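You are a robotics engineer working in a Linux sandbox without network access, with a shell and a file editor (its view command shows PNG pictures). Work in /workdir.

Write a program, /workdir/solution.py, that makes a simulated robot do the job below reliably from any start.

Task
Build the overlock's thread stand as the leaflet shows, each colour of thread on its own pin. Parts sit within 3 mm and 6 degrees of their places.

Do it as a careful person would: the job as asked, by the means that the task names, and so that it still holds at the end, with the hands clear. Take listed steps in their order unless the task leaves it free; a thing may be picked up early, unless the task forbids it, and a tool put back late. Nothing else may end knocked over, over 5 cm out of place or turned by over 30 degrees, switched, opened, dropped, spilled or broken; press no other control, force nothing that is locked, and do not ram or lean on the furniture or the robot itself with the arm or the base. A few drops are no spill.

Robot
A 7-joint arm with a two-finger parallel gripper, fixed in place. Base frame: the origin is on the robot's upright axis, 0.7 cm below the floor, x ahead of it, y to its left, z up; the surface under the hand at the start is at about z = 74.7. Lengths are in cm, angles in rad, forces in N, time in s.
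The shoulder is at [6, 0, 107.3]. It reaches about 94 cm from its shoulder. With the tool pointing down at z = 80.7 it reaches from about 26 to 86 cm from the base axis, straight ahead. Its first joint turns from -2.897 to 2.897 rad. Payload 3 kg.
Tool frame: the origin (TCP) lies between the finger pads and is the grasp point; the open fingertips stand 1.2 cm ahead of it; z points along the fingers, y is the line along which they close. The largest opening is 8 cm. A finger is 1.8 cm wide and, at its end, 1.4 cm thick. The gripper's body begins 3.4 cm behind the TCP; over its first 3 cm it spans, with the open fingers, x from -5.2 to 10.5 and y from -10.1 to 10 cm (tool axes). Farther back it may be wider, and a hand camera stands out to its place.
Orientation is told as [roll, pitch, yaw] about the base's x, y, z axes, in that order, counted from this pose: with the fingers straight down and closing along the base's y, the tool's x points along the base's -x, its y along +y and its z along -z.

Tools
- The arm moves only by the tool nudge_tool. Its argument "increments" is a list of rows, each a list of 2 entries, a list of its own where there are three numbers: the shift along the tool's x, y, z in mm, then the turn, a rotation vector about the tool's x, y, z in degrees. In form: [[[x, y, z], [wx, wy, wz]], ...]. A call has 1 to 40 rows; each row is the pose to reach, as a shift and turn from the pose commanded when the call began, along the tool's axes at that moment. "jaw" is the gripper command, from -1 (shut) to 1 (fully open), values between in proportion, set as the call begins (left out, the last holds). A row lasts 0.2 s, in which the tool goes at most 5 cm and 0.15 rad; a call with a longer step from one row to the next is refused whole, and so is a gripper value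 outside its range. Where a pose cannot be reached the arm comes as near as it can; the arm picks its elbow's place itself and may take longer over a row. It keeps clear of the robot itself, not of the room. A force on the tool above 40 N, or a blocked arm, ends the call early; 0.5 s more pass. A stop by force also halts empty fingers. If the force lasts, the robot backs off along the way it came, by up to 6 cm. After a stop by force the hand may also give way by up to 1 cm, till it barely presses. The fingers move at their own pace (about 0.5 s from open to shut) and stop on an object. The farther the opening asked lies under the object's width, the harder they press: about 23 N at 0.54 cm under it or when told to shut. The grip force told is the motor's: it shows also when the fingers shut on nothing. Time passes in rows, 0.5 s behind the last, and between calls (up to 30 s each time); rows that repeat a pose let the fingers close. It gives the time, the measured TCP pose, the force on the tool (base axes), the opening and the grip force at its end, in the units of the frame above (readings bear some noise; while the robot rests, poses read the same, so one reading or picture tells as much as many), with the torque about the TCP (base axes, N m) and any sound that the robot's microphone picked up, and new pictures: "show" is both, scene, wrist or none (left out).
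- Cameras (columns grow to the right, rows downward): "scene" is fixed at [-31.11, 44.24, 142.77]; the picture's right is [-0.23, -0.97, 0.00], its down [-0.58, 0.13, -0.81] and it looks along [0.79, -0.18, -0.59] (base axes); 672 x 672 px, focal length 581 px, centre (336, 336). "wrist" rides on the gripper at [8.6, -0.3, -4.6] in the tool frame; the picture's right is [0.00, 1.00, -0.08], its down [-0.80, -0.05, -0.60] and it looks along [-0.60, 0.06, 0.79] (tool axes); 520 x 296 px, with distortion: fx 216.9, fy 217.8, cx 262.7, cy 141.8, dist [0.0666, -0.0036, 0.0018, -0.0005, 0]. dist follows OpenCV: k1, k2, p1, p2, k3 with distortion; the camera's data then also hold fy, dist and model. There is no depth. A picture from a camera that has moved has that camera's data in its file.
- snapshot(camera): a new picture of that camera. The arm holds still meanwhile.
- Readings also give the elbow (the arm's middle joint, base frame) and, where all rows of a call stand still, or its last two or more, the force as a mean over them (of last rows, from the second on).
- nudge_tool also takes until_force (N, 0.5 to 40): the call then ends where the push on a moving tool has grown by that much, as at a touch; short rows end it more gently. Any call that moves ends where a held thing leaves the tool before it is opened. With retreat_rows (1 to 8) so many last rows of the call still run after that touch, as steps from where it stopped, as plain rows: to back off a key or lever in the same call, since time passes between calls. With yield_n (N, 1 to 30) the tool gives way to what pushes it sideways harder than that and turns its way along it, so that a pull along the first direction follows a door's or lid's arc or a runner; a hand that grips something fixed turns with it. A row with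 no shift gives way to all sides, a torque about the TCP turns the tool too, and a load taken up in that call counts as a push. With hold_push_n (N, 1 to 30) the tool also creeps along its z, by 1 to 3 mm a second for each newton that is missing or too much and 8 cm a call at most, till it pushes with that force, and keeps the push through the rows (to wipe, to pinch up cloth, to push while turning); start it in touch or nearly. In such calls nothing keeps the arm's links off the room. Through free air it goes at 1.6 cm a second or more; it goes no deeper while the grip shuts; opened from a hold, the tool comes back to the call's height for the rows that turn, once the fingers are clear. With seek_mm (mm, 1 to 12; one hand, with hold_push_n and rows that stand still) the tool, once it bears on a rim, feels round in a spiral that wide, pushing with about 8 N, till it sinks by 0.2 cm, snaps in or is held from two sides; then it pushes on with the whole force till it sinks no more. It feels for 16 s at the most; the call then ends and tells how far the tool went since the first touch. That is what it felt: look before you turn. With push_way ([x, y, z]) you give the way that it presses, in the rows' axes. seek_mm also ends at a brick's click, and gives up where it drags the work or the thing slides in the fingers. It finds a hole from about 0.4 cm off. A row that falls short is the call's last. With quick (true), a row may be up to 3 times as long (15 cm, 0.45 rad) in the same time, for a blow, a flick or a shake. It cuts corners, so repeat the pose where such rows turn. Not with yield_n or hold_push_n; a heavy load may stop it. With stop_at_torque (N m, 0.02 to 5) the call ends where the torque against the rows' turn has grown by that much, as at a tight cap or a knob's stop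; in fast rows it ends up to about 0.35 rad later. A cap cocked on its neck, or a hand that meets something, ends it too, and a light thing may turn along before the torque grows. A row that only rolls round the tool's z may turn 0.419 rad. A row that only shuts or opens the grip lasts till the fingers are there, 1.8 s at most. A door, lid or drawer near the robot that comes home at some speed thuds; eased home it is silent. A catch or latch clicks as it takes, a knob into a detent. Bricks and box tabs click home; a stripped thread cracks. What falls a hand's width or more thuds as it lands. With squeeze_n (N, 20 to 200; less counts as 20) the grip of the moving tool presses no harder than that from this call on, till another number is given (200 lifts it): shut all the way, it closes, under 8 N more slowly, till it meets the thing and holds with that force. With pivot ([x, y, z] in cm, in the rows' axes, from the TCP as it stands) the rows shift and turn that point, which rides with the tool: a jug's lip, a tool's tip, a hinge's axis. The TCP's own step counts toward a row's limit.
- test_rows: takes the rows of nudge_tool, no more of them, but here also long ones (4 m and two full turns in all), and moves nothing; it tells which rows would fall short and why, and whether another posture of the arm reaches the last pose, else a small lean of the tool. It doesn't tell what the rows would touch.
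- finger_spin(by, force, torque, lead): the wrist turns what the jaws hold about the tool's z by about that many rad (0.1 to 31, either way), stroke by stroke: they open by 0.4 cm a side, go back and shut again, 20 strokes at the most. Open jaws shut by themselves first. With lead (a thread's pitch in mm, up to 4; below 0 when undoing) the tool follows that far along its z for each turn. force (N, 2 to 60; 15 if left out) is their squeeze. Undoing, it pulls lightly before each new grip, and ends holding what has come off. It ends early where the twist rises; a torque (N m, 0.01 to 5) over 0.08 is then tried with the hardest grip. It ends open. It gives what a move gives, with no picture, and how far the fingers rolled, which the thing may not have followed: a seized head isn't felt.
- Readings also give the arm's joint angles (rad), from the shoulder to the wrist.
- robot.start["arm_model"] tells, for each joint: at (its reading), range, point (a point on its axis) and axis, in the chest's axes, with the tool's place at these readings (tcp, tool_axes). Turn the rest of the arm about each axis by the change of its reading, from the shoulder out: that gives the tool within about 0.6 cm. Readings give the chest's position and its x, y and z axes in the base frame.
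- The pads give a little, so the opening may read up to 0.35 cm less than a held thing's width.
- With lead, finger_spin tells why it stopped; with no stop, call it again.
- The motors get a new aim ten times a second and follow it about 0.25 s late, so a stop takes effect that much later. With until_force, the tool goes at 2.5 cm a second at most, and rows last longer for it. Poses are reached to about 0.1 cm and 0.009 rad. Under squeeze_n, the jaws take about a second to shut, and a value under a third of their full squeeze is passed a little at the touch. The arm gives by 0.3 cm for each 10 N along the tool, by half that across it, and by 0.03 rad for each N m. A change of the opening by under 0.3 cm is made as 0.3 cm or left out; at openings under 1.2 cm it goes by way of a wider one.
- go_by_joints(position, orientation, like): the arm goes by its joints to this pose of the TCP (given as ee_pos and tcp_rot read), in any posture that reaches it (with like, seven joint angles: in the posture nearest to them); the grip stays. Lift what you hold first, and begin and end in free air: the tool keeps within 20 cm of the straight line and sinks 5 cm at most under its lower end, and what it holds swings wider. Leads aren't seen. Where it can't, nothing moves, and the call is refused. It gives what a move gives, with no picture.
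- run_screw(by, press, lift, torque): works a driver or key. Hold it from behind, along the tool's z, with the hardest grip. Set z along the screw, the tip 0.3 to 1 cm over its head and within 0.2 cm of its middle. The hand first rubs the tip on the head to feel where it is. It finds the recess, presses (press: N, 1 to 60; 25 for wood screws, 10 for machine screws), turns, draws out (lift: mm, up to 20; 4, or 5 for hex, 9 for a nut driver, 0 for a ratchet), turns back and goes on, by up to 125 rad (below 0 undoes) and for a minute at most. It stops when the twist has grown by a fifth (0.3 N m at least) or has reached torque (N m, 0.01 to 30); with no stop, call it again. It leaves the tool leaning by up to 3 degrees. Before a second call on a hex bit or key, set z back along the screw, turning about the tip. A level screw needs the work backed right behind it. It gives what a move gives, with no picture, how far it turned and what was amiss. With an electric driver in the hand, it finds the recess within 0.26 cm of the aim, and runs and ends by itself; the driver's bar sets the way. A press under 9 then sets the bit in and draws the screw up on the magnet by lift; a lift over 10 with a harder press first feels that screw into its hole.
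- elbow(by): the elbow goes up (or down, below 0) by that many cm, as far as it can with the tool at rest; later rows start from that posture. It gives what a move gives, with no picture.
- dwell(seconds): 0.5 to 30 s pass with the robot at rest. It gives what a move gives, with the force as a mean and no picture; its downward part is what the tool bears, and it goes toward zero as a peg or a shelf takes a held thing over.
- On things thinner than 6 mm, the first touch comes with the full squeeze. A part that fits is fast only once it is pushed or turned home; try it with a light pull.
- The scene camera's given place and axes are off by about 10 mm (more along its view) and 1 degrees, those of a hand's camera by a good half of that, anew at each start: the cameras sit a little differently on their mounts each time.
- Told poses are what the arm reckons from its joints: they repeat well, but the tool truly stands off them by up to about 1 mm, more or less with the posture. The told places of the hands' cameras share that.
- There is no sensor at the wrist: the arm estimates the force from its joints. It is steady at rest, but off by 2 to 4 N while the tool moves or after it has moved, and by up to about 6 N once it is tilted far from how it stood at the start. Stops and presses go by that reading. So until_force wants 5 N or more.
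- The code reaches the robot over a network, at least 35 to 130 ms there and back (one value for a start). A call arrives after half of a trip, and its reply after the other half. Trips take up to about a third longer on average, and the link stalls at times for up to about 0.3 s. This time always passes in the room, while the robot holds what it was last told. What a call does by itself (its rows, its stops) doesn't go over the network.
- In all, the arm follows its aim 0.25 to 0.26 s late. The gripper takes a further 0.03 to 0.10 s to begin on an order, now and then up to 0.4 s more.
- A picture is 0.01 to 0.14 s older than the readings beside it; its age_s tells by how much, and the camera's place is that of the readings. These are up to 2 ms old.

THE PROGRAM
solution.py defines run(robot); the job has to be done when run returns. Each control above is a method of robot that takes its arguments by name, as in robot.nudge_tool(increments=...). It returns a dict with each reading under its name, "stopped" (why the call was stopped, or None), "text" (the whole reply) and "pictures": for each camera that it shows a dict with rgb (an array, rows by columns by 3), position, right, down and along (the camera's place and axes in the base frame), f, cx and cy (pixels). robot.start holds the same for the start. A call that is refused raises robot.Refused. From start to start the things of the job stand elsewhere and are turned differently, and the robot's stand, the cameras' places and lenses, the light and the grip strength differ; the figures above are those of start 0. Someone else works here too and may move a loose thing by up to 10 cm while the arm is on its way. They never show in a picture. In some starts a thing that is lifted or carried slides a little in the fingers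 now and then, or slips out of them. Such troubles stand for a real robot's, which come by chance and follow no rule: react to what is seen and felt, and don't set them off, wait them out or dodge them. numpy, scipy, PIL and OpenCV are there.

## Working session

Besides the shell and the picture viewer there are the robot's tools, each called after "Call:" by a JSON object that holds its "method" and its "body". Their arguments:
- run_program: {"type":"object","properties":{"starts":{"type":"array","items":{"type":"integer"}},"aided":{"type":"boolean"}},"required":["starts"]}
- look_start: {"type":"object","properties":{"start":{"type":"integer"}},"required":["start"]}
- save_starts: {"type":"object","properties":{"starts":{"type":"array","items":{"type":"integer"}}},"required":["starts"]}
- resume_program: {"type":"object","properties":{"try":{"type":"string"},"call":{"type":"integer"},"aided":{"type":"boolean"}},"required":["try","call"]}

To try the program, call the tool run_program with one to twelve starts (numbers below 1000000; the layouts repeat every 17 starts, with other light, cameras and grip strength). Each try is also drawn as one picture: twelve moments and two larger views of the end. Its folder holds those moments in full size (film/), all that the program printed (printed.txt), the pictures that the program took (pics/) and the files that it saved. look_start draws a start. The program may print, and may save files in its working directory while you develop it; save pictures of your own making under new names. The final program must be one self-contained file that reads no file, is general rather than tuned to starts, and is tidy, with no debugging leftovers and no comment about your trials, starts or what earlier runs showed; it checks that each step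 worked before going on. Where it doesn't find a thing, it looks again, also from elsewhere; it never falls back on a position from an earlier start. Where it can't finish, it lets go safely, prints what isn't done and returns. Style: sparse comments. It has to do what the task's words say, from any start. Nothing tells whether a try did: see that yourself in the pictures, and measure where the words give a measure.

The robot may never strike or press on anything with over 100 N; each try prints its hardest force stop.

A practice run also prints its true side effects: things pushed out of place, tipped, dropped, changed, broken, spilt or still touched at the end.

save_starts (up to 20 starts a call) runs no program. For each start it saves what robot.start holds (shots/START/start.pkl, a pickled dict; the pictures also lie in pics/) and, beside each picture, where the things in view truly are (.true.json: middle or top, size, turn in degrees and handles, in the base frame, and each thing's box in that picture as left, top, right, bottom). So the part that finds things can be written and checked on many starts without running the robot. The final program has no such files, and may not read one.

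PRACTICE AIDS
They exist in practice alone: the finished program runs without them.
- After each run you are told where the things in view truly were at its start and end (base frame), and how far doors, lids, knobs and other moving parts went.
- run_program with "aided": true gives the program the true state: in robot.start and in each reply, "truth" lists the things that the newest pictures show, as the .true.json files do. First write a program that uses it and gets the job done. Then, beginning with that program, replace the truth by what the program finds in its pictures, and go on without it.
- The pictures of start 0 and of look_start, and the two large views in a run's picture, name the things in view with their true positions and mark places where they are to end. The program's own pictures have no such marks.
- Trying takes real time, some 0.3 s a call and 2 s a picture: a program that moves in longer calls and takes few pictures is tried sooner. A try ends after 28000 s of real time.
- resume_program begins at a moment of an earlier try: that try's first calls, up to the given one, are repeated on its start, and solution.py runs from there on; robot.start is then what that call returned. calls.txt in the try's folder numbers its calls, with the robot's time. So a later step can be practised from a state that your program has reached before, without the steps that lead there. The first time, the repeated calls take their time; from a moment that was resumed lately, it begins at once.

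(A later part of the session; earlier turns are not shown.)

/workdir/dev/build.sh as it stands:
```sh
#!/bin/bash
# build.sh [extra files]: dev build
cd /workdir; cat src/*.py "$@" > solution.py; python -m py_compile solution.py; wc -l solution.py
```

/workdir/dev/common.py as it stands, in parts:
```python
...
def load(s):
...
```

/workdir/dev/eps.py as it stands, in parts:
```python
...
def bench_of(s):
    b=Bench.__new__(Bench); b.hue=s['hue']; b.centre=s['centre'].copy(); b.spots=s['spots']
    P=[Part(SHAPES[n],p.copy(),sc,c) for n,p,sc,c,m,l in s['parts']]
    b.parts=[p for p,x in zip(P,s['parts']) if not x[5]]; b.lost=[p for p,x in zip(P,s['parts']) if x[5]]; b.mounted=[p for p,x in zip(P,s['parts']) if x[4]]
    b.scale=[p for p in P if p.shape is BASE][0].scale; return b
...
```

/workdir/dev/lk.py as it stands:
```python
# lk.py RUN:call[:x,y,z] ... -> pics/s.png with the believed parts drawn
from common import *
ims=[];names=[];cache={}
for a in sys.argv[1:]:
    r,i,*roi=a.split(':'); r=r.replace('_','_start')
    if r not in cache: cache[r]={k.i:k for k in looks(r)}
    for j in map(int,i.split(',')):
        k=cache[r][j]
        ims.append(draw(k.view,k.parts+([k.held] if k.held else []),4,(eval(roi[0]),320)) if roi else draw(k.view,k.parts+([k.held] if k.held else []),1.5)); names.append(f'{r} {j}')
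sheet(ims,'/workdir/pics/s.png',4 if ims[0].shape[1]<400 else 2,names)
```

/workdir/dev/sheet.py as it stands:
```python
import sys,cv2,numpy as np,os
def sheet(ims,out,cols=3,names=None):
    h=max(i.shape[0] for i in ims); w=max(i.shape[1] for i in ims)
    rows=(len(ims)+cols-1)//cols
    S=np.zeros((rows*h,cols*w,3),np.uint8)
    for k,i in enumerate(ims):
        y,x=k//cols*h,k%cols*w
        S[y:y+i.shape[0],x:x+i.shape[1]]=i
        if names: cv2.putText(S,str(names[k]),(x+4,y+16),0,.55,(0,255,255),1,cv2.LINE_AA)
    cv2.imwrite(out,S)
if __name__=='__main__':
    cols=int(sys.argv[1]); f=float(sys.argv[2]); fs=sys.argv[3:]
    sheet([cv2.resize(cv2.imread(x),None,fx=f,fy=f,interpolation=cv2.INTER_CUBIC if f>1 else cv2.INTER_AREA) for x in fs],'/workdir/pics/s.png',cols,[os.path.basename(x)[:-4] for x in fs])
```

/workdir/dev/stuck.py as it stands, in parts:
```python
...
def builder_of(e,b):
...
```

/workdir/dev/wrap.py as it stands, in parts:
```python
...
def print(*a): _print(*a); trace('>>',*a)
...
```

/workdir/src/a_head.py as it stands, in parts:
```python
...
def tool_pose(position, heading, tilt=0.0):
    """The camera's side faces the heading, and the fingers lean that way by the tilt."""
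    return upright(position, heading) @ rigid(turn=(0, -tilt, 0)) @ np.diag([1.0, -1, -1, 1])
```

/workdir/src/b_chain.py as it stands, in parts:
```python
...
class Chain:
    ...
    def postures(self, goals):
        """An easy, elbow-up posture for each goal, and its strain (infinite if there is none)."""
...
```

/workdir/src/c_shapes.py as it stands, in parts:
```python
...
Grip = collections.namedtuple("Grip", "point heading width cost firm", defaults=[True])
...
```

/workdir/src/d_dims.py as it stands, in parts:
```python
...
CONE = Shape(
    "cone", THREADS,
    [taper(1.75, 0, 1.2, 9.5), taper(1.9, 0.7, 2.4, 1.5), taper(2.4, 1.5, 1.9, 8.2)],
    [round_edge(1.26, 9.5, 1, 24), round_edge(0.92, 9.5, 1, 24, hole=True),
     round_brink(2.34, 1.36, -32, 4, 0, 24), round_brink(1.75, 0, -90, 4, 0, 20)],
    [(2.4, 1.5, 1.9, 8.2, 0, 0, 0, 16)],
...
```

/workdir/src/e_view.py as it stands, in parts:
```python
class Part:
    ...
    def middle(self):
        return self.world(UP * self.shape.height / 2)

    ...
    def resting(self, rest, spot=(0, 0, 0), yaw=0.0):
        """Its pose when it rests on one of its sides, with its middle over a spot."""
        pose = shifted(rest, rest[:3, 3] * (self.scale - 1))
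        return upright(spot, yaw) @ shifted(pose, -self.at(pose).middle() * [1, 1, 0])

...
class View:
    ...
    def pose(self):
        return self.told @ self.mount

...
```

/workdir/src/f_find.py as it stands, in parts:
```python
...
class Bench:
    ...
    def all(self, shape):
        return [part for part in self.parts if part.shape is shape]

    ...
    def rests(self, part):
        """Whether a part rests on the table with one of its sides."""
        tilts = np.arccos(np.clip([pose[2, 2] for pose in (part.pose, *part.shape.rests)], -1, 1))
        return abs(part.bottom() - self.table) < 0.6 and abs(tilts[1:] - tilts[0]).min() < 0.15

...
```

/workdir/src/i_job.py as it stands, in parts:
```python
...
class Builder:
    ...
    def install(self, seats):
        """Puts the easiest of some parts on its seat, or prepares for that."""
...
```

View /workdir/runs/023_start129/film.png

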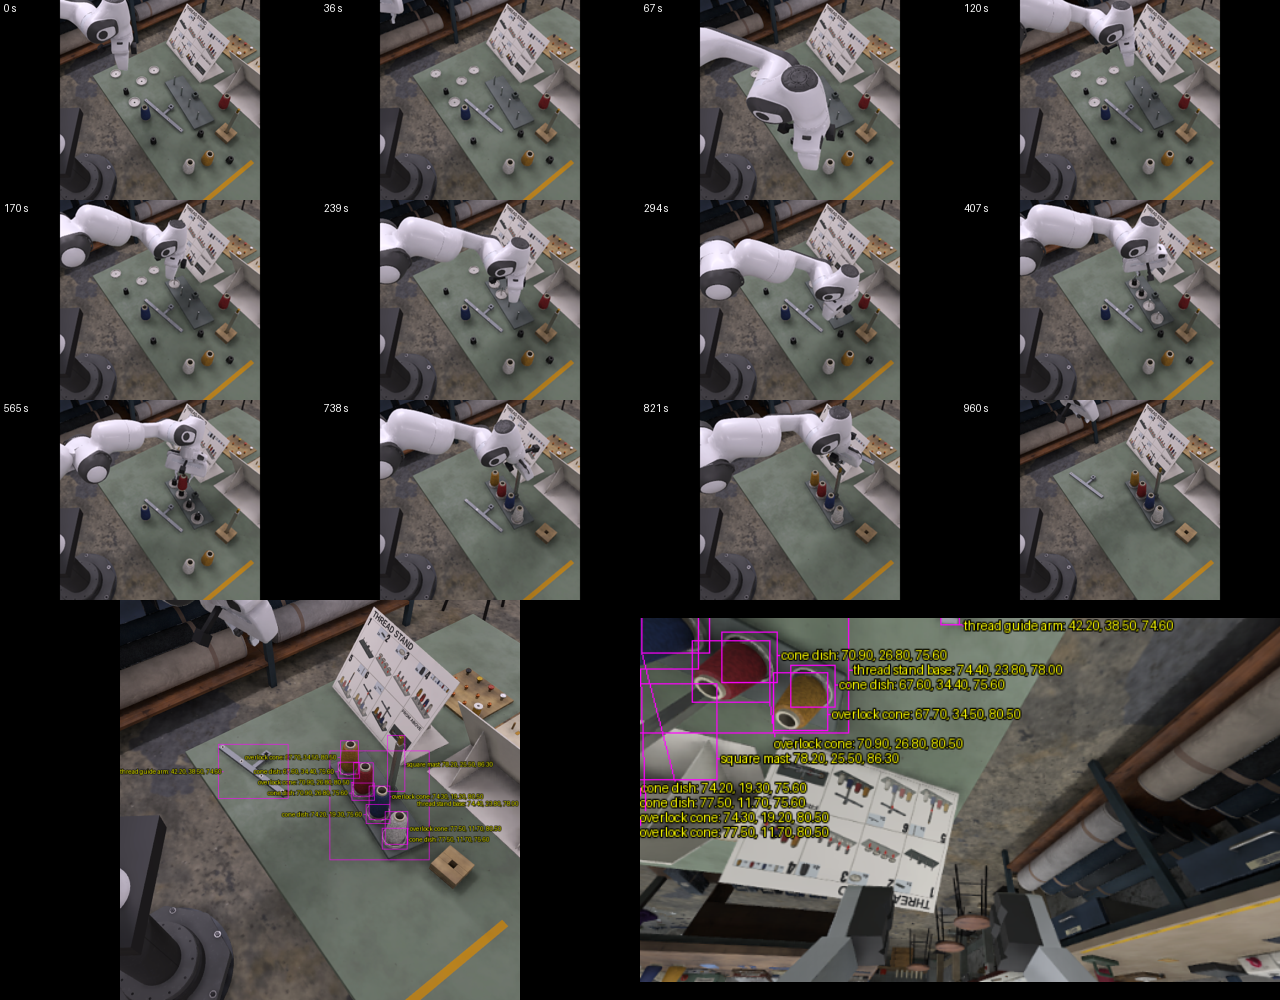

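```bash
cd /workdir; cp solution.py bak/solution_023.py; ls runs/023_start129/pics/*.png | tail -42 | xargs -n1 basename | tr '\n' ' '; cat dev/wrap.py; cat dev/common.py; cat dev/replay.py
```

```text
406_wrist.png 411_wrist.png 414_wrist.png 422_wrist.png 424_wrist.png 433_wrist.png 437_wrist.png 442_wrist.png 451_wrist.png 455_wrist.png 457_wrist.png 459_wrist.png 461_wrist.png 465_wrist.png 470_wrist.png 475_wrist.png 478_wrist.png 480_wrist.png 482_wrist.png 484_wrist.png 486_wrist.png 488_wrist.png 490_wrist.png 493_wrist.png 495_wrist.png 497_wrist.png 499_wrist.png 501_wrist.png 504_wrist.png 506_wrist.png 508_wrist.png 510_wrist.png 512_wrist.png 514_wrist.png 516_wrist.png 519_wrist.png 521_wrist.png 523_wrist.png 525_wrist.png 527_wrist.png 531_wrist.png 534_wrist.png 

import pickle as _pickle, time as _time, traceback as _tb
np.set_printoptions(precision=2,suppress=True,linewidth=200)
_run=run; _LOG=[]; _OUT=[None]; _TRUTH=[[]]
_NAMES={'base':'thread stand base','dish':'cone dish','adapter':'cone adapter','cone':'overlock cone','mast':'square mast','guide arm':'thread guide arm',"mast's block":'mast block'}
def trace(*a,check=None):
    s=' '.join(map(str,a))
    if check is not None:
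        c=[t for t in _TRUTH[0] if t['name']==_NAMES[check.shape.name]]
        if c:
            m=check.world((check.shape.cloud.max(0)+check.shape.cloud.min(0))/2); t=min(c,key=lambda t:np.linalg.norm(t['centre']-m))
            s+=f" | err {m-t['centre']} tilt {np.degrees(np.arccos(min(1,check.pose[2,2]))):.1f}/{t['tilt']}"
            if check.shape.turns<24: s+=f" yaw {wrap(np.degrees(yaw_of(check.pose))-t['yaw'],360/check.shape.turns):.1f}"
    _print(len(_LOG),s,file=_OUT[0],flush=True)
_print=print
def print(*a): _print(*a); trace('>>',*a)
class _Proxy:
    def __init__(s,r): s._r=r; s.start=r.start; s.Refused=r.Refused
    def __getattr__(s,n):
        def f(**k):
            try: o=getattr(s._r,n)(**k)
            except s.Refused as e: _LOG.append((n,k,str(e))); trace('REFUSED',n,e); raise
            _LOG.append((n,k,o))
            if o.get('pictures') and 'truth' in o: _TRUTH[0]=o['truth']
            if o.get('stopped') and 'as was asked' not in o['stopped']: trace('STOP',o['stopped'][:150])
            for l in o['text'].split('\n'):
                if 'sound' in l or 'hear' in l: trace('SOUND',l[:150])
            return o
        return f
def run(robot):
    _OUT[0]=open('log.txt','w'); t=_time.time(); c=_time.process_time()
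    try: _run(_Proxy(robot))
    except Exception: trace(_tb.format_exc()); raise
    finally:
        trace('real',round(_time.time()-t),'cpu',round(_time.process_time()-c))
        if type(robot).__name__!='Replayed': _pickle.dump((robot.start,_LOG),open('log.pkl','wb'))
        _pickle.dump(_STATES,open('states.pkl','wb'))


_STATES={}
_SHAPES={s.name:s for s in (BASE,DISH,ADAPTER,CONE,MAST,GUIDE,BLOCK,LEAFLET)}
def _snap(b):
    if b.bench is None: return None
    P=b.bench.parts+b.lost
    return dict(mount=b.arm.mount.copy(),aim=b.arm.aim.copy(),camera=b.arm.camera,sight=b.arm.sight,parts=[(p.shape.name,p.pose.copy(),p.scale,p.colour,p in b.mounted,p in b.lost) for p in P],
        held=P.index(b.held) if b.held else None,hold=b.hold,first_hold=b.first_hold,width=b.width,hue=b.bench.hue,centre=b.bench.centre,spots=b.bench.spots,threads=getattr(b,'threads',None))
_look=Builder.look
def _looked(b):
    try: return _look(b)
    finally: _STATES[len(_LOG)]=_snap(b)
Builder.look=_looked
import pickle,sys,glob,json,time
sys.path.insert(0,'/workdir/dev')
from sheet import sheet
for _f in sorted(glob.glob('/workdir/src/*.py')): exec(compile(open(_f).read(),_f,'exec'))
np.set_printoptions(precision=3,suppress=True,linewidth=170)
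SETS={0:'runs/004_start0',**{s:f'runs/005_start{s}' for s in (1,5,8,9,12,14)}}
def truth_parts(truth):
    base=[t for t in truth if t['name']=='thread stand base'][0]; s=base['size'][0]/31.6; out=[]
    K={'thread stand base':BASE,'cone dish':DISH,'cone adapter':ADAPTER,'overlock cone':CONE,'square mast':MAST,'thread guide arm':GUIDE,'mast block':BLOCK}
    for t in truth:
        if t['name'] in K and t['tilt']<5:
            pose=upright([*t['centre'][:2],t['foot_top_z'][0] if abs(t['foot_top_z'][0]-base['foot_top_z'][0])>.3 else base['foot_top_z'][0]],np.radians(t['yaw']))
            if K[t['name']] is GUIDE: pose=pose@rigid((0,2.8*s,0))
            out.append(Part(K[t['name']],pose,s))
    return out
def tool_of(o): return rigid(o['ee_pos'],Rotation.from_euler('xyz',o['tcp_rot']).as_rotvec())@np.diag([-1.,1,-1,1])
def load(s):
    L=pickle.load(open('/workdir/'+SETS[s]+'/log.pkl','rb')); mount=np.eye(4)
    key=lambda o:[t['centre'] for t in o['truth'] if t['name']=='overlock cone']
    L=[(t,o) for t,o in L if np.abs(np.array(key(o))-key(L[0][1])).max()<.3]
    views=[View(o['pictures']['wrist'],mount,tool_of(o),o['gripper_width']) for t,o in L]
    for v,(t,o) in zip(views,L): v.tag=t
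    tr=list(L[0][1]['truth'])
    for t,o in L:
        for x in o['truth']:
            if not any(y['name']==x['name'] and np.abs(np.array(x['centre'])-y['centre']).max()<1 for y in tr): tr.append(x)
    return L,views,tr
def draw(view,parts,k=3,roi=None,sight=True,reach=1.5):
    im=cv2.resize(np.uint8(np.clip(view.rgb[...,::-1]*(130/max(60,np.median(view.rgb))),0,255)),None,fx=k,fy=k,interpolation=cv2.INTER_CUBIC)
    for p in parts:
        S=Sighting(p,view,parts,reach)
        if not len(S.edges): continue
        px=view.project(p.world(S.edges['point']))
        for a,b,w in zip(px,S.targets,S.agreement()):
            cv2.circle(im,tuple(np.rint(((a+.5)*k-.5)*16).astype(int)),16,(0,255,0) if w>.4 else (0,0,255),-1,cv2.LINE_AA,4)
    if roi is not None:
        c=np.rint((view.project(np.array(roi[0]))+.5)*k).astype(int); h=roi[1]//2
        c=np.clip(c,0,im.shape[1::-1])
        im=cv2.copyMakeBorder(im,h,h,h,h,0)[c[1]:c[1]+2*h,c[0]:c[0]+2*h]
    return im
def shot(s):
    st=pickle.load(open(f'/workdir/shots/{s}/start.pkl','rb')); tr=[]
    for c in('scene','wrist'):
        j=json.load(open(f'/workdir/shots/{s}/pics/000_{c}.true.json')); j=j if isinstance(j,list) else j['things']
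        for x in j:
            if not any(y['centre']==x['centre'] for y in tr): tr.append(x)
    return st,tr
trace=lambda *a,**k:None
SHAPES={s.name:s for s in (BASE,DISH,ADAPTER,CONE,MAST,GUIDE,BLOCK,LEAFLET)}
class Look: pass
def looks(run):
    st,L=pickle.load(open(f'/workdir/runs/{run}/log.pkl','rb')); S=pickle.load(open(f'/workdir/runs/{run}/states.pkl','rb'))
    for i,s in S.items():
        if s is None or 'wrist' not in L[i-1][2]['pictures']: continue
        o=L[i-1][2]; k=Look(); k.i=i; k.s=s; k.o=o; k.run=run
        k.parts=[Part(SHAPES[n],p.copy(),sc,c) for n,p,sc,c,m,l in s['parts']]; k.mounted=[p for p,x in zip(k.parts,s['parts']) if x[4]]
        k.held=None if s['held'] is None else k.parts.pop(s['held']); k.base=[p for p in k.parts if p.shape is BASE][0]
        k.view=View(o['pictures']['wrist'],s['mount'].copy(),tool_of(o),o['gripper_width']); k.view.load=k.held
        yield k
# replay.py RUN [stop_call]: runs solution.py on the logged replies
import sys,pickle,os,numpy as np
class End(BaseException): pass
class Replayed:
    replay=1
    class Refused(Exception): pass
    def __init__(s,run,stop=10**9): s.start,s.log=pickle.load(open(f'/workdir/runs/{run}/log.pkl','rb')); s.i=0; s.stop=stop
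    def __getattr__(s,n):
        def f(**k):
            if s.i>=min(len(s.log),s.stop): raise End('end of log')
            m,kk,o=s.log[s.i]; s.i+=1
            if m!=n or set(kk)!=set(k): raise End(f'diverged at {s.i}: {n} {list(k)} vs {m} {list(kk)}')
            if isinstance(o,str): raise s.Refused(o)
            return o
        return f
if __name__=='__main__':
    os.makedirs('/tmp/rp',exist_ok=True); os.chdir('/tmp/rp'); g={}
    exec(compile(open('/workdir/solution.py').read(),'/workdir/solution.py','exec'),g)
    try: g['run'](Replayed(sys.argv[1],*map(int,sys.argv[2:])))
    except End as e: print(e)
```

```bash
cd /workdir; P=runs/023_start129/pics; python dev/sheet.py 3 1 $P/470_wrist.png $P/475_wrist.png $P/478_wrist.png $P/480_wrist.png $P/482_wrist.png $P/484_wrist.png $P/486_wrist.png $P/488_wrist.png $P/490_wrist.png; bash dev/build.sh dev/wrap.py
```

```text
2045 solution.py
```

View /workdir/pics/s.png

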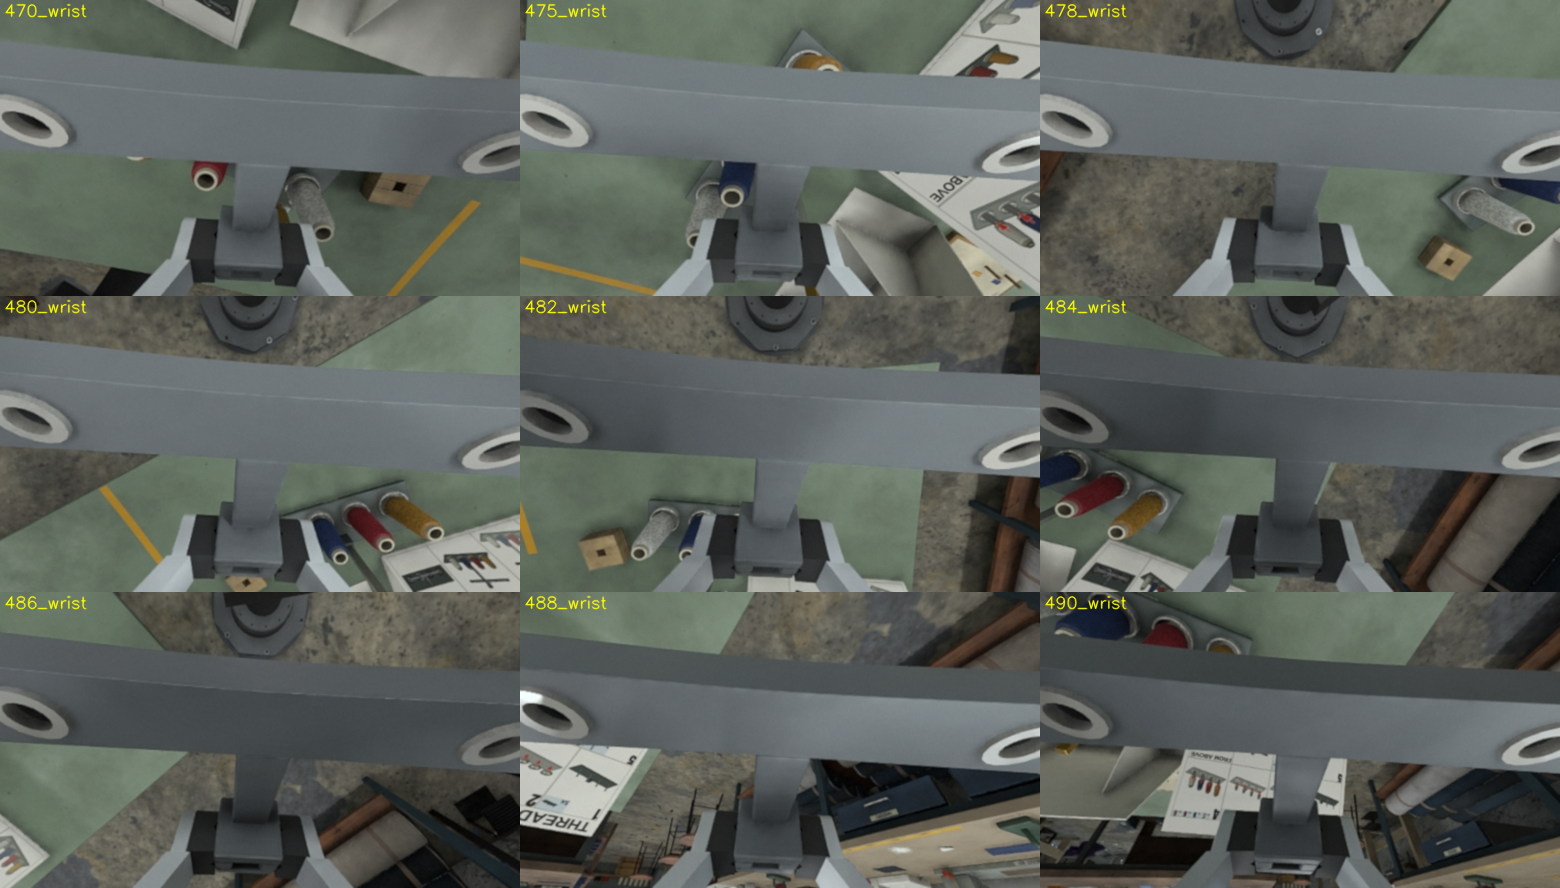

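Call:
{"method": "run_program", "body": {"starts": [128,129], "aided": true}}

```text
start 128: the program ran to its end; ended at 787 s after 422 calls; force stops 0; side effects: none; picture: runs/024_start128/film.png
truly, at the start (base frame, cm): thread stand base middle [71.6, 24.7, 78.7], turned -43.0 degrees; cone dish middle [45.3, 51.3, 74.7], turned -78.0 degrees; cone adapter middle [47.4, 10.9, 76.4], turned -79.0 degrees; overlock cone middle [48.2, 4.2, 79.3], turned 58.0 degrees; cone dish middle [49.9, 43.5, 74.7], turned 117.0 degrees; cone adapter middle [74.0, 0.3, 76.4], turned 26.0 degrees; overlock cone middle [77.2, -27.2, 79.3], turned 80.0 degrees; cone dish middle [43.5, 37.9, 74.7], turned -97.0 degrees; cone adapter middle [65.7, -7.9, 76.4], turned -141.0 degrees; overlock cone middle [70.0, -12.4, 79.3], turned 160.0 degrees; cone dish middle [38.5, 19.6, 74.7], turned -62.0 degrees; cone adapter middle [72.4, -17.9, 76.4], turned 92.0 degrees; overlock cone middle [92.6, -8.0, 79.3], turned 143.0 degrees; square mast middle [86.5, 4.7, 86.4], turned -21.0 degrees; thread guide arm middle [58.9, 16.2, 75.3], turned -66.0 degrees
truly, at the end (base frame, cm): thread stand base middle [71.6, 24.7, 78.7], turned -43.0 degrees; cone dish middle [79.5, 14.7, 76.2], turned 161.0 degrees; overlock cone middle [61.0, 31.8, 81.2], turned 60.0 degrees; cone dish middle [73.3, 20.4, 76.2], turned 120.0 degrees; overlock cone middle [67.2, 26.1, 81.2], turned -158.0 degrees; cone dish middle [67.1, 26.1, 76.2], turned -96.0 degrees; overlock cone middle [73.3, 20.4, 81.2], turned 163.0 degrees; cone dish middle [61.0, 31.8, 76.2], turned -60.0 degrees; overlock cone middle [79.6, 14.7, 81.2], turned 145.0 degrees; square mast middle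 [74.2, 27.6, 87.1], turned -133.0 degrees; thread guide arm middle [72.0, 25.2, 97.0], turned -43.0 degrees
The leaflet shows: yellow, blue, red, white
The mast has slipped out.
The mast has to be found again.
The thread stand is built.

start 129: the program ran to its end; ended at 1020 s after 522 calls; force stops 0; side effects: none; picture: runs/024_start129/film.png
truly, at the start (base frame, cm): thread stand base middle [74.4, 23.8, 78.0], turned -67.0 degrees; cone dish middle [49.0, 38.5, 74.1], turned 131.0 degrees; cone adapter middle [40.7, 30.4, 75.7], turned 89.0 degrees; overlock cone middle [79.1, -9.7, 78.6], turned 100.0 degrees; cone dish middle [33.6, 44.8, 74.1], turned -34.0 degrees; cone adapter middle [78.2, 3.3, 75.7], turned -144.0 degrees; overlock cone middle [92.4, 19.6, 78.6], turned -99.0 degrees; cone dish middle [56.3, 46.7, 74.1], turned -40.0 degrees; cone adapter middle [55.4, 0.5, 75.7], turned -68.0 degrees; overlock cone middle [51.7, 14.5, 78.6], turned 34.0 degrees; cone dish middle [45.4, 23.8, 74.1], turned 116.0 degrees; cone adapter middle [89.4, -9.9, 75.7], turned -12.0 degrees; overlock cone middle [70.5, -13.0, 78.6], turned -130.0 degrees; square mast middle [90.4, 3.3, 85.6], turned 47.0 degrees; thread guide arm middle [62.8, 17.6, 74.6], turned -47.0 degrees
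truly, at the end (base frame, cm): thread stand base middle [74.4, 23.8, 78.0], turned -67.0 degrees; cone dish middle [74.2, 19.2, 75.6], turned 119.0 degrees; overlock cone middle [67.7, 34.4, 80.5], turned 93.0 degrees; cone dish middle [70.9, 26.8, 75.6], turned -40.0 degrees; overlock cone middle [70.9, 26.8, 80.5], turned 120.0 degrees; cone dish middle [77.5, 11.7, 75.6], turned 119.0 degrees; overlock cone middle [74.3, 19.2, 80.5], turned 178.0 degrees; cone dish middle [67.6, 34.4, 75.6], turned 110.0 degrees; overlock cone middle [77.5, 11.7, 80.5], turned -167.0 degrees; square mast middle [78.2, 25.5, 86.3], turned 113.0 degrees; thread guide arm middle [42.2, 38.6, 74.6], turned -43.0 degrees
The leaflet shows: yellow, red, blue, white
The dish has slipped out.
The dish has to be found again.
The yellow cone has slipped out.
The yellow cone has to be found again.
The base has to be found again.
Stopped, as the base is nowhere to be seen. Not done: guide arm.
```

```bash
cd /workdir; grep -n "grip guide" runs/024_start129/log.txt; awk '/grip guide/{f=1} f' runs/024_start129/log.txt | head -14 | cut -c1-150; echo; for r in runs/0{18,19,21,24}_start*; do [ -f $r/log.txt ] && { echo -n "$(basename $r) "; awk '/grip guide/{f=1; printf "[%s %s] ", $(NF-2),$NF} f&&/seen base/{printf "%s ", $4}' $r/log.txt; echo; }; done
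```

```text
174:433 grip guide arm 0.0 5.4 tilt -12
433 grip guide arm 0.0 5.4 tilt -12
438 hold guide arm 0.76 0.76 78 0.47  0 | err [0.07 0.02 0.02] tilt 0.0/0 yaw -0.2
438 seen base 0.27 [ 0.03 -0.04] | err [ 0.   -0.01 -0.01] tilt 0.0/0 yaw 0.4
442 hold guide arm 0.64 0.64 77 0.46  0 | err [ 0.01 -0.04 -0.06] tilt 12.0/12 yaw 0.1
442 seen base 0.07 [0.09 0.04] | err [ 0.06  0.07 -0.01] tilt 0.0/0 yaw 0.6
444 hold guide arm 0.56 0.56 77 0.46  0 | err [0.08 0.01 0.04] tilt 17.6/18 yaw 0.2
444 seen base 0.21 [0.23 0.55] | err [ 0.21  0.58 -0.01] tilt 0.0/0 yaw 0.4
444 >> The base has to be found again.
446 hold guide arm 0.6 0.6 75 0.45  0 | err [ 0.02 -0.06 -0.08] tilt 26.4/26 yaw -0.5
448 hold guide arm 0.5 0.5 79 0.48  0 | err [ 0.04  0.02 -0.06] tilt 26.4/26 yaw 0.4
452 hold guide arm 0.56 0.56 77 0.46  0 | err [ 0.05 -0.01  0.02] tilt 26.1/26 yaw 0.1
456 hold guide arm 0.59 0.59 77 0.46  0 | err [-0.03  0.03 -0.  ] tilt 26.1/26 yaw -0.2
461 hold guide arm 0.55 0.55 77 0.46  0 | err [0.03 0.04 0.  ] tilt 26.1/26 yaw -0.4
464 hold guide arm 0.56 0.56 77 0.46  0 | err [-0.08 -0.08 -0.02] tilt 34.9/35 yaw 0.2

018_start40 [8.1 -20] 0.0 0.0 0.63 
018_start41 [5.4 -20] 0.0 0.84 0.65 
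018_start42 [3.1 -12] 0.75 0.78 
018_start43 [4.5 -20] 0.0 0.57 0.79 
018_start44 [5.3 -12] 0.62 0.67 
018_start45 [3.4 -12] 0.31 0.73 0.31 
018_start46 [3.2 0] 0.74 0.66 
018_start47 [3.9 -12] 0.71 0.74 
018_start48 [3.0 -12] 0.67 0.69 
018_start49 
018_start50 [0.6 0] [0.1 0] [0.1 0] [0.1 0] [0.1 0] [0.1 0] [0.1 0] [0.1 0] [0.1 0] [0.1 0] [0.1 0] [0.1 0] [0.1 0] [0.1 0] [0.1 0] [0.1 0] [0.1 0] [0.1 0] [0.1 0] [0.1 0] [0.1 0] [0.1 0] [0.1 0] [0.1 0] [0.1 0] [0.1 0] [0.1 0] [0.1 0] [0.1 0] [0.1 0] [0.1 0] [0.1 0] [0.1 0] [0.1 0] [0.1 0] [0.1 0] [0.1 0] 
018_start51 [5.6 -12] 0.73 0.77 
019_start49 [1.5 0] 0.64 0.65 0.42 0.58 0.49 0.69 0.66 0.59 
019_start50 [3.6 -12] [6.6 -23] [1.9 0] 0.58 0.62 
019_start52 
019_start53 [2.7 0] 0.62 0.49 0.45 0.31 0.69 0.65 0.66 0.68 0.69 0.5 [1.8 0] [5.0 -20] 0.3 0.84 0.69 
019_start54 
019_start55 
019_start56 [3.2 0] [1.9 0] 
019_start57 [6.4 0] 0.74 0.68 0.65 0.6 0.62 0.7 0.75 0.65 0.71 0.72 [1.9 0] [6.3 -13] 0.71 0.74 
021_start63 [3.1 0] 0.6 0.58 
021_start64 [4.0 -12] 0.61 0.67 
021_start65 
021_start66 
021_start67 [3.9 -12] 0.76 0.81 
021_start68 [5.4 -12] 0.55 0.62 
021_start69 [6.0 -12] 0.41 0.56 
021_start70 [3.5 -12] 0.81 0.82 
021_start73 
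021_start80 [3.2 0] 0.67 [1.8 0] 0.69 0.65 
021_start82 [3.0 -12] [3.1 -12] 0.74 0.71 
021_start83 
024_start128 [4.5 -20] 0.37 0.55 
024_start129 [5.4 -12] 0.27 0.07 0.21 
```

```bash
cd /workdir/dev; python lk.py 024_129:438,442,444 018_40:$(awk '/grip guide/{f=1} f&&/seen base/{printf "%s%s",s,$1; s=","}' ../runs/018_start40/log.txt)
```

```text
(no output)
```

View /workdir/pics/s.png

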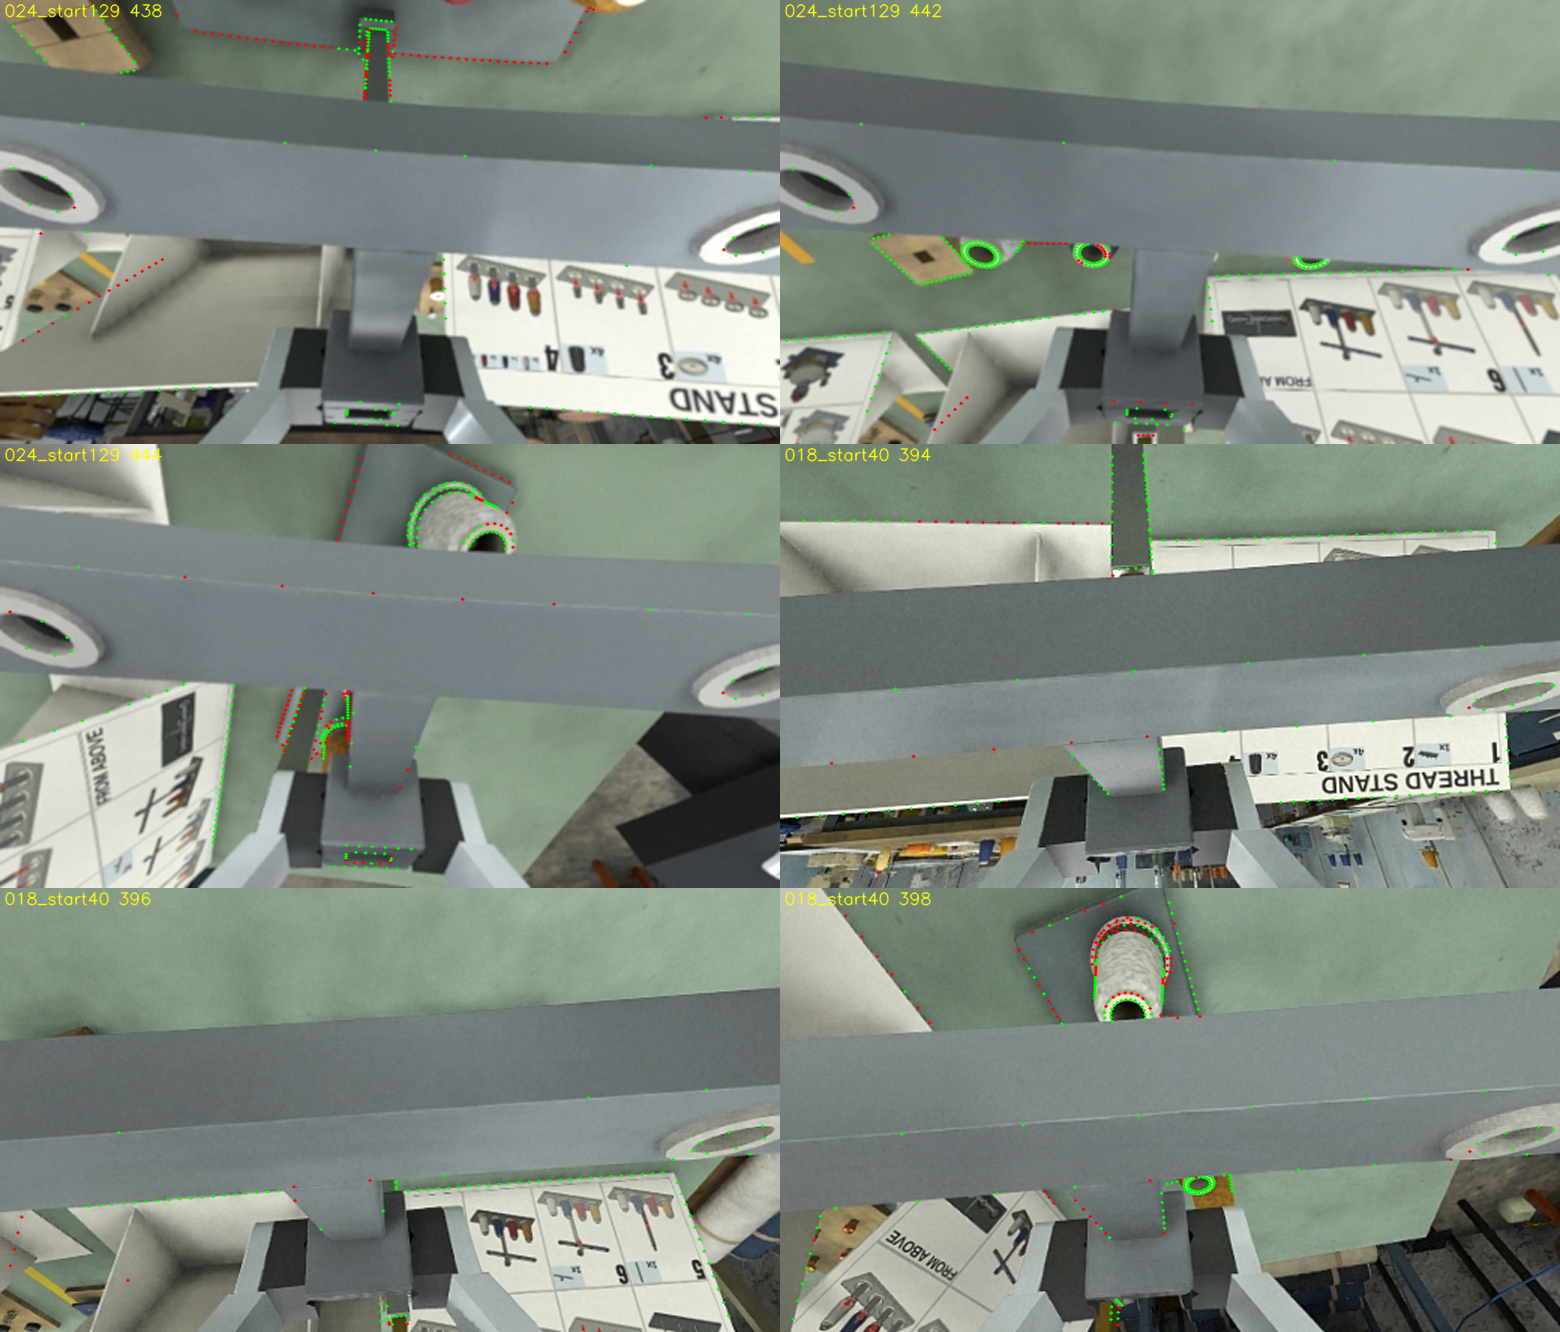

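```bash
cd /workdir; ls runs/023_start128/pics/*.png | tail -14 | xargs -n1 basename | tr '\n' ' '; tail -42 runs/023_start128/calls.txt | tr '\n' ';'; python dev/sheet.py 3 1 $(ls runs/023_start128/pics/*.png | tail -9); cat dev/slips.py
```

```text
314_wrist.png 322_wrist.png 324_wrist.png 329_wrist.png 333_wrist.png 338_wrist.png 347_wrist.png 349_wrist.png 353_wrist.png 358_wrist.png 363_wrist.png 375_wrist.png 377_wrist.png 379_wrist.png 295 541.3 s nudge_tool;296 542.2 s nudge_tool;297 543.0 s nudge_tool;298 543.8 s nudge_tool;299 547.7 s nudge_tool;300 549.2 s nudge_tool;301 551.5 s nudge_tool;302 552.8 s nudge_tool;303 557.5 s go_by_joints;304 559.3 s nudge_tool;305 560.0 s nudge_tool;306 562.3 s nudge_tool;307 563.1 s nudge_tool;308 565.6 s nudge_tool;309 568.5 s nudge_tool;310 570.7 s nudge_tool;311 571.4 s nudge_tool;312 572.7 s nudge_tool;313 573.6 s nudge_tool;314 575.6 s nudge_tool;315 576.4 s nudge_tool;316 579.7 s nudge_tool;317 582.5 s go_by_joints;318 591.9 s nudge_tool;319 592.8 s nudge_tool;320 593.6 s nudge_tool;321 594.4 s nudge_tool;322 598.3 s nudge_tool;323 599.8 s nudge_tool;324 601.2 s nudge_tool;325 601.9 s nudge_tool;326 602.9 s nudge_tool;327 603.6 s nudge_tool;328 605.4 s nudge_tool;329 608.5 s go_by_joints;330 611.5 s go_by_joints;331 612.3 s nudge_tool;332 614.1 s go_by_joints;333 614.9 s nudge_tool;334 617.6 s go_by_joints;335 618.4 s nudge_tool;336 640.8 s nudge_tool;import pickle,glob,sys,re,numpy as np
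for d in sorted(sum([glob.glob(f'/workdir/runs/{p}*') for p in sys.argv[1:]],[])):
    T=open(d+'/log.txt').read(); ev=[(int(m[1]),m[2]) for m in re.finditer(r'^(\d+) >> The (.*) has slipped',T,re.M)]
    if not ev: continue
    st,L=pickle.load(open(d+'/log.pkl','rb')); grips=[int(m[1]) for m in re.finditer(r'^(\d+) grip',T,re.M)]
    for i,name in ev:
        g=max(x for x in grips if x<=i); o0=L[g-1][2]
        j=next(j for j in range(g,i+1) if L[j-1][2]['gripper_width']<o0['gripper_width']/2); o=L[j-1][2]
        print(d[14:],name,'call+',j-g,L[j-1][0][:5],'dt',round(o['time']-o0['time'],1),(np.array(o['ee_pos'])-o0['ee_pos']).round())
```

View /workdir/pics/s.png

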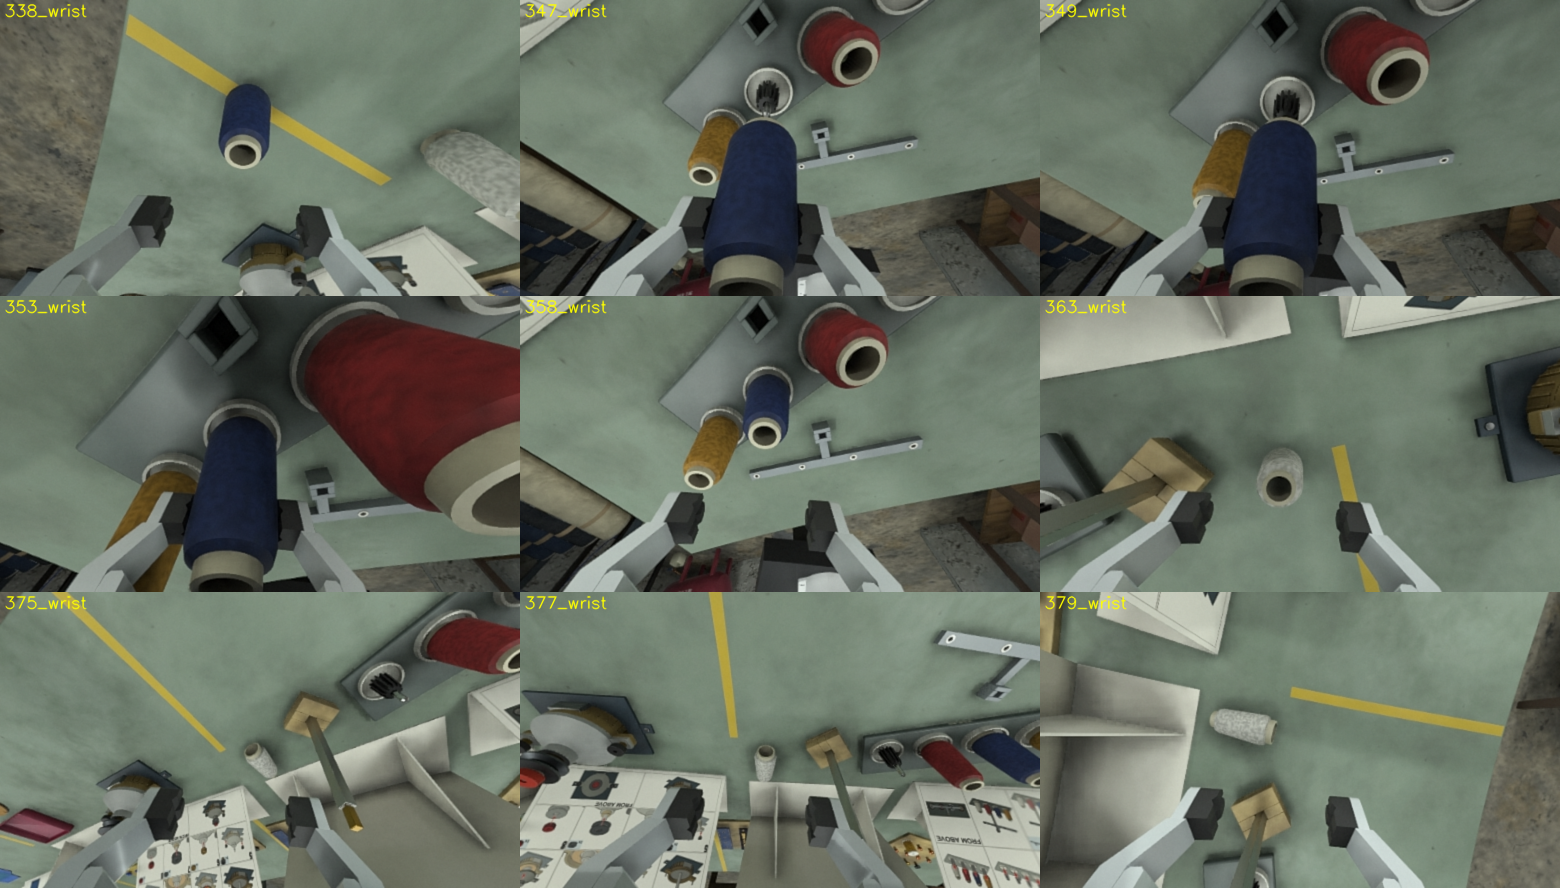

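```bash
cd /workdir/dev; cat stuck2.py; cat stuck.py | head -40; python slips.py 018 021 024
```

```text
# stuck2.py RUN call: plans the rest of the job offline from a logged state
from stuck import *
run=sys.argv[1]; st,L=pickle.load(open(f'/workdir/runs/{run}/log.pkl','rb')); S=pickle.load(open(f'/workdir/runs/{run}/states.pkl','rb')); del L
s=S[min(i for i in S if i>=int(sys.argv[2]))]
b=bench_of(s); B=builder_of(dict(start=st,s=s),b)
bl=B.blockers
def blockers(p,seat):
    r=bl(p,seat); print('  blockers of',p,[(str(o),o.pose[:2,3].round()) for o in r]); return r
B.blockers=blockers
for i in range(int(sys.argv[3])):
    if not B.undone(): break
    t0=time.time(); B.install(B.next_seats()); print(round(time.time()-t0),'s')
# plans the way out for the parts of the lost-part episodes
from eps import *
import traceback
def builder_of(e,b):
    class R: start=e['start']
    B=Builder(R); B.bench=b; B.base=b.all(BASE)[0]; B.seats=seats_on(B.base); B.threads=e['s']['threads']
    B.mounted={p:min(B.seats[s],key=lambda seat:distance(seat.pose,p.pose)) for s in STEPS for p in b.mounted if p.shape is s}
    def move(g):
        print('  move',g.part,'cost',round(g.cost,1),g.grip.point,'z',g.stop.pose[:3,2].round(1),'up',g.seat.pose[2,2].round(1),'SEAT' if g.seat.carrier else ''); g.part.pose=g.seat.pose; B.mounted.pop(g.part,None); return True
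    def shove(p,stop,shift):
        print('  shove',shift.round(1),'cost',round(stop.cost,1),'z',stop.pose[:3,2].round(1),'at',(stop.pose[:3,3]-p.middle()).round(1),'axis',p.pose[:3,2].round(1)); p.pose=shifted(p.pose,shift)
    B.move=move; B.shove=shove
    return B
if __name__=='__main__':
  for f in sorted(glob.glob('/workdir/eps/*.pkl')):
    if not any(s in f for s in sys.argv[1].split(',')): continue
    e,b,p,views,t=episode(f)
    if t is None or (t['tilt']<3 and len(sys.argv)<3): continue
    if 'pose' not in e:
        e['pose']=b.find_again(p,b.survey([v for v,x in zip(views,e['truths']) if x is None or np.abs(np.subtract(x['centre'],t['centre'])).max()<.3],np.array(t['centre']),18),()); pickle.dump(e,open(f,'wb'))
    if e['pose'] is None: print(f[13:-4],p,'NOT FOUND'); continue
    p.pose=e['pose']; b.parts.append(p); B=builder_of(e,b)
    print(f[13:-4],p,t['tilt'],'in base axes',B.base.local(p.middle()).round(1),flush=True)
    seat=B.seats[CONE][B.threads.index(p.colour)] if p.shape is CONE else (B.free_seats(p.shape) or B.seats[p.shape])[0]
    t0=time.time()
    for i in range(6):
        try: B.install({p:seat})
        except DeadEnd as x: print('  DEAD',x); break
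        if p in B.mounted: break
    else: print('  LOOP')
    if time.time()-t0>20: print('  took',round(time.time()-t0))
018_start41 white cone call+ 1 nudge dt 2.3 [-0.  0.  8.]
018_start41 white cone call+ 3 go_by dt 5.8 [-6. -4. 32.]
018_start41 white cone call+ 1 nudge dt 1.8 [-0. -0.  6.]
018_start45 dish call+ 2 nudge dt 3.9 [-0.  0. 11.]
018_start47 dish call+ 2 nudge dt 3.8 [-0. -0. 15.]
018_start47 yellow cone call+ 1 nudge dt 1.7 [-0.  0.  5.]
018_start50 adapter call+ 3 go_by dt 6.2 [ 1. 13. 25.]
021_start64 dish call+ 1 nudge dt 2.1 [-0.  0.  7.]
021_start64 white cone call+ 1 nudge dt 2.6 [-0. -0.  8.]
021_start65 adapter call+ 1 nudge dt 2.0 [-0. -0.  7.]
021_start69 dish call+ 3 go_by dt 5.0 [ 5.  7. 16.]
021_start73 adapter call+ 2 nudge dt 4.0 [-0.  0. 22.]
021_start73 mast call+ 1 nudge dt 1.7 [-0. -0.  6.]
021_start73 mast call+ 2 go_by dt 3.3 [-0.  0.  4.]
021_start82 guide arm call+ 1 nudge dt 1.5 [-0. -0.  5.]
021_start83 adapter call+ 2 nudge dt 3.5 [-0. -0. 16.]
024_start128 mast call+ 1 nudge dt 1.8 [ 0. -0.  6.]
024_start129 dish call+ 1 nudge dt 2.5 [-0. -0.  8.]
024_start129 yellow cone call+ 2 nudge dt 4.2 [-0. -0. 20.]
```

```bash
cd /workdir/dev; cat > far.py <<'EOF'
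from stuck import *
run='024_start128'; st,L=pickle.load(open(f'/workdir/runs/{run}/log.pkl','rb')); S=pickle.load(open(f'/workdir/runs/{run}/states.pkl','rb')); del L
s=S[min(i for i in S if i>=319)]
for extra in ([],[Grip((0,0,1.3),0,4.6,4,False),Grip((0,0,9.0),0,2.5,4,False)],[Grip((0,0,0.2),0,3.5,4,False)]):
  CONE.grips=CONE.grips[:3]+extra
  for dx in (0,-1,-2,-3,-4,-6):
    b=bench_of(s); B=builder_of(dict(start=st,s=s),b)
    p=[c for c in b.all(CONE) if c.colour=='white'][0]
    p.pose=p.resting(CONE.rests[1],(99.1+dx,-4.3,b.table),0.05)
    print(len(extra),dx,p.middle(),p.pose[:3,3]); t0=time.time()
    try: B.install({p:B.seats[CONE][3]})
    except DeadEnd as e: print('  DEAD',round(time.time()-t0)); continue
    break
ch=B.arm.chain
for tilt in np.radians([45,56,62,68,75,86]):
    r=np.arange(80,95,.25); poses=np.array([tool_pose((6+x,0,b.table+3),0,tilt) for x in r]); print(round(np.degrees(tilt)),r[np.isfinite(ch.postures(poses)[1])].max(initial=0),end='; ')
    poses=np.array([tool_pose((6+x,0,b.table+3),np.pi,-tilt) for x in r]); print(r[np.isfinite(ch.postures(poses)[1])].max(initial=0))
EOF
python far.py
```

```text
0 0 [99.1   -4.3   76.505] [94.018 -4.554 76.861]
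  DEAD 1
0 -1 [98.1   -4.3   76.505] [93.018 -4.554 76.861]
  DEAD 1
0 -2 [97.1   -4.3   76.505] [92.018 -4.554 76.861]
  DEAD 1
0 -3 [96.1   -4.3   76.505] [91.018 -4.554 76.861]
  shove [ 2.8 -1.   0. ] cost 25.4 z [ 0.6 -0.  -0.8] at [-8.4  0.   3.1] axis [ 1.   0.  -0.1]
2 0 [99.1   -4.3   76.505] [94.018 -4.554 76.861]
  DEAD 1
2 -1 [98.1   -4.3   76.505] [93.018 -4.554 76.861]
  DEAD 1
2 -2 [97.1   -4.3   76.505] [92.018 -4.554 76.861]
  DEAD 1
2 -3 [96.1   -4.3   76.505] [91.018 -4.554 76.861]
  shove [ 2.8 -1.   0. ] cost 25.4 z [ 0.6 -0.  -0.8] at [-8.4  0.   3.1] axis [ 1.   0.  -0.1]
1 0 [99.1   -4.3   76.505] [94.018 -4.554 76.861]
  DEAD 1
1 -1 [98.1   -4.3   76.505] [93.018 -4.554 76.861]
  DEAD 1
1 -2 [97.1   -4.3   76.505] [92.018 -4.554 76.861]
  DEAD 1
1 -3 [96.1   -4.3   76.505] [91.018 -4.554 76.861]
  move mast cost 0.5 (0, 0, 18.5) z [ 0.2 -0.1 -1. ] up 1.0 
45 89.25; 89.25
56 89.0; 89.0
62 88.25; 88.25
68 87.25; 87.25
75 0.0; 0.0
86 0.0; 0.0
```

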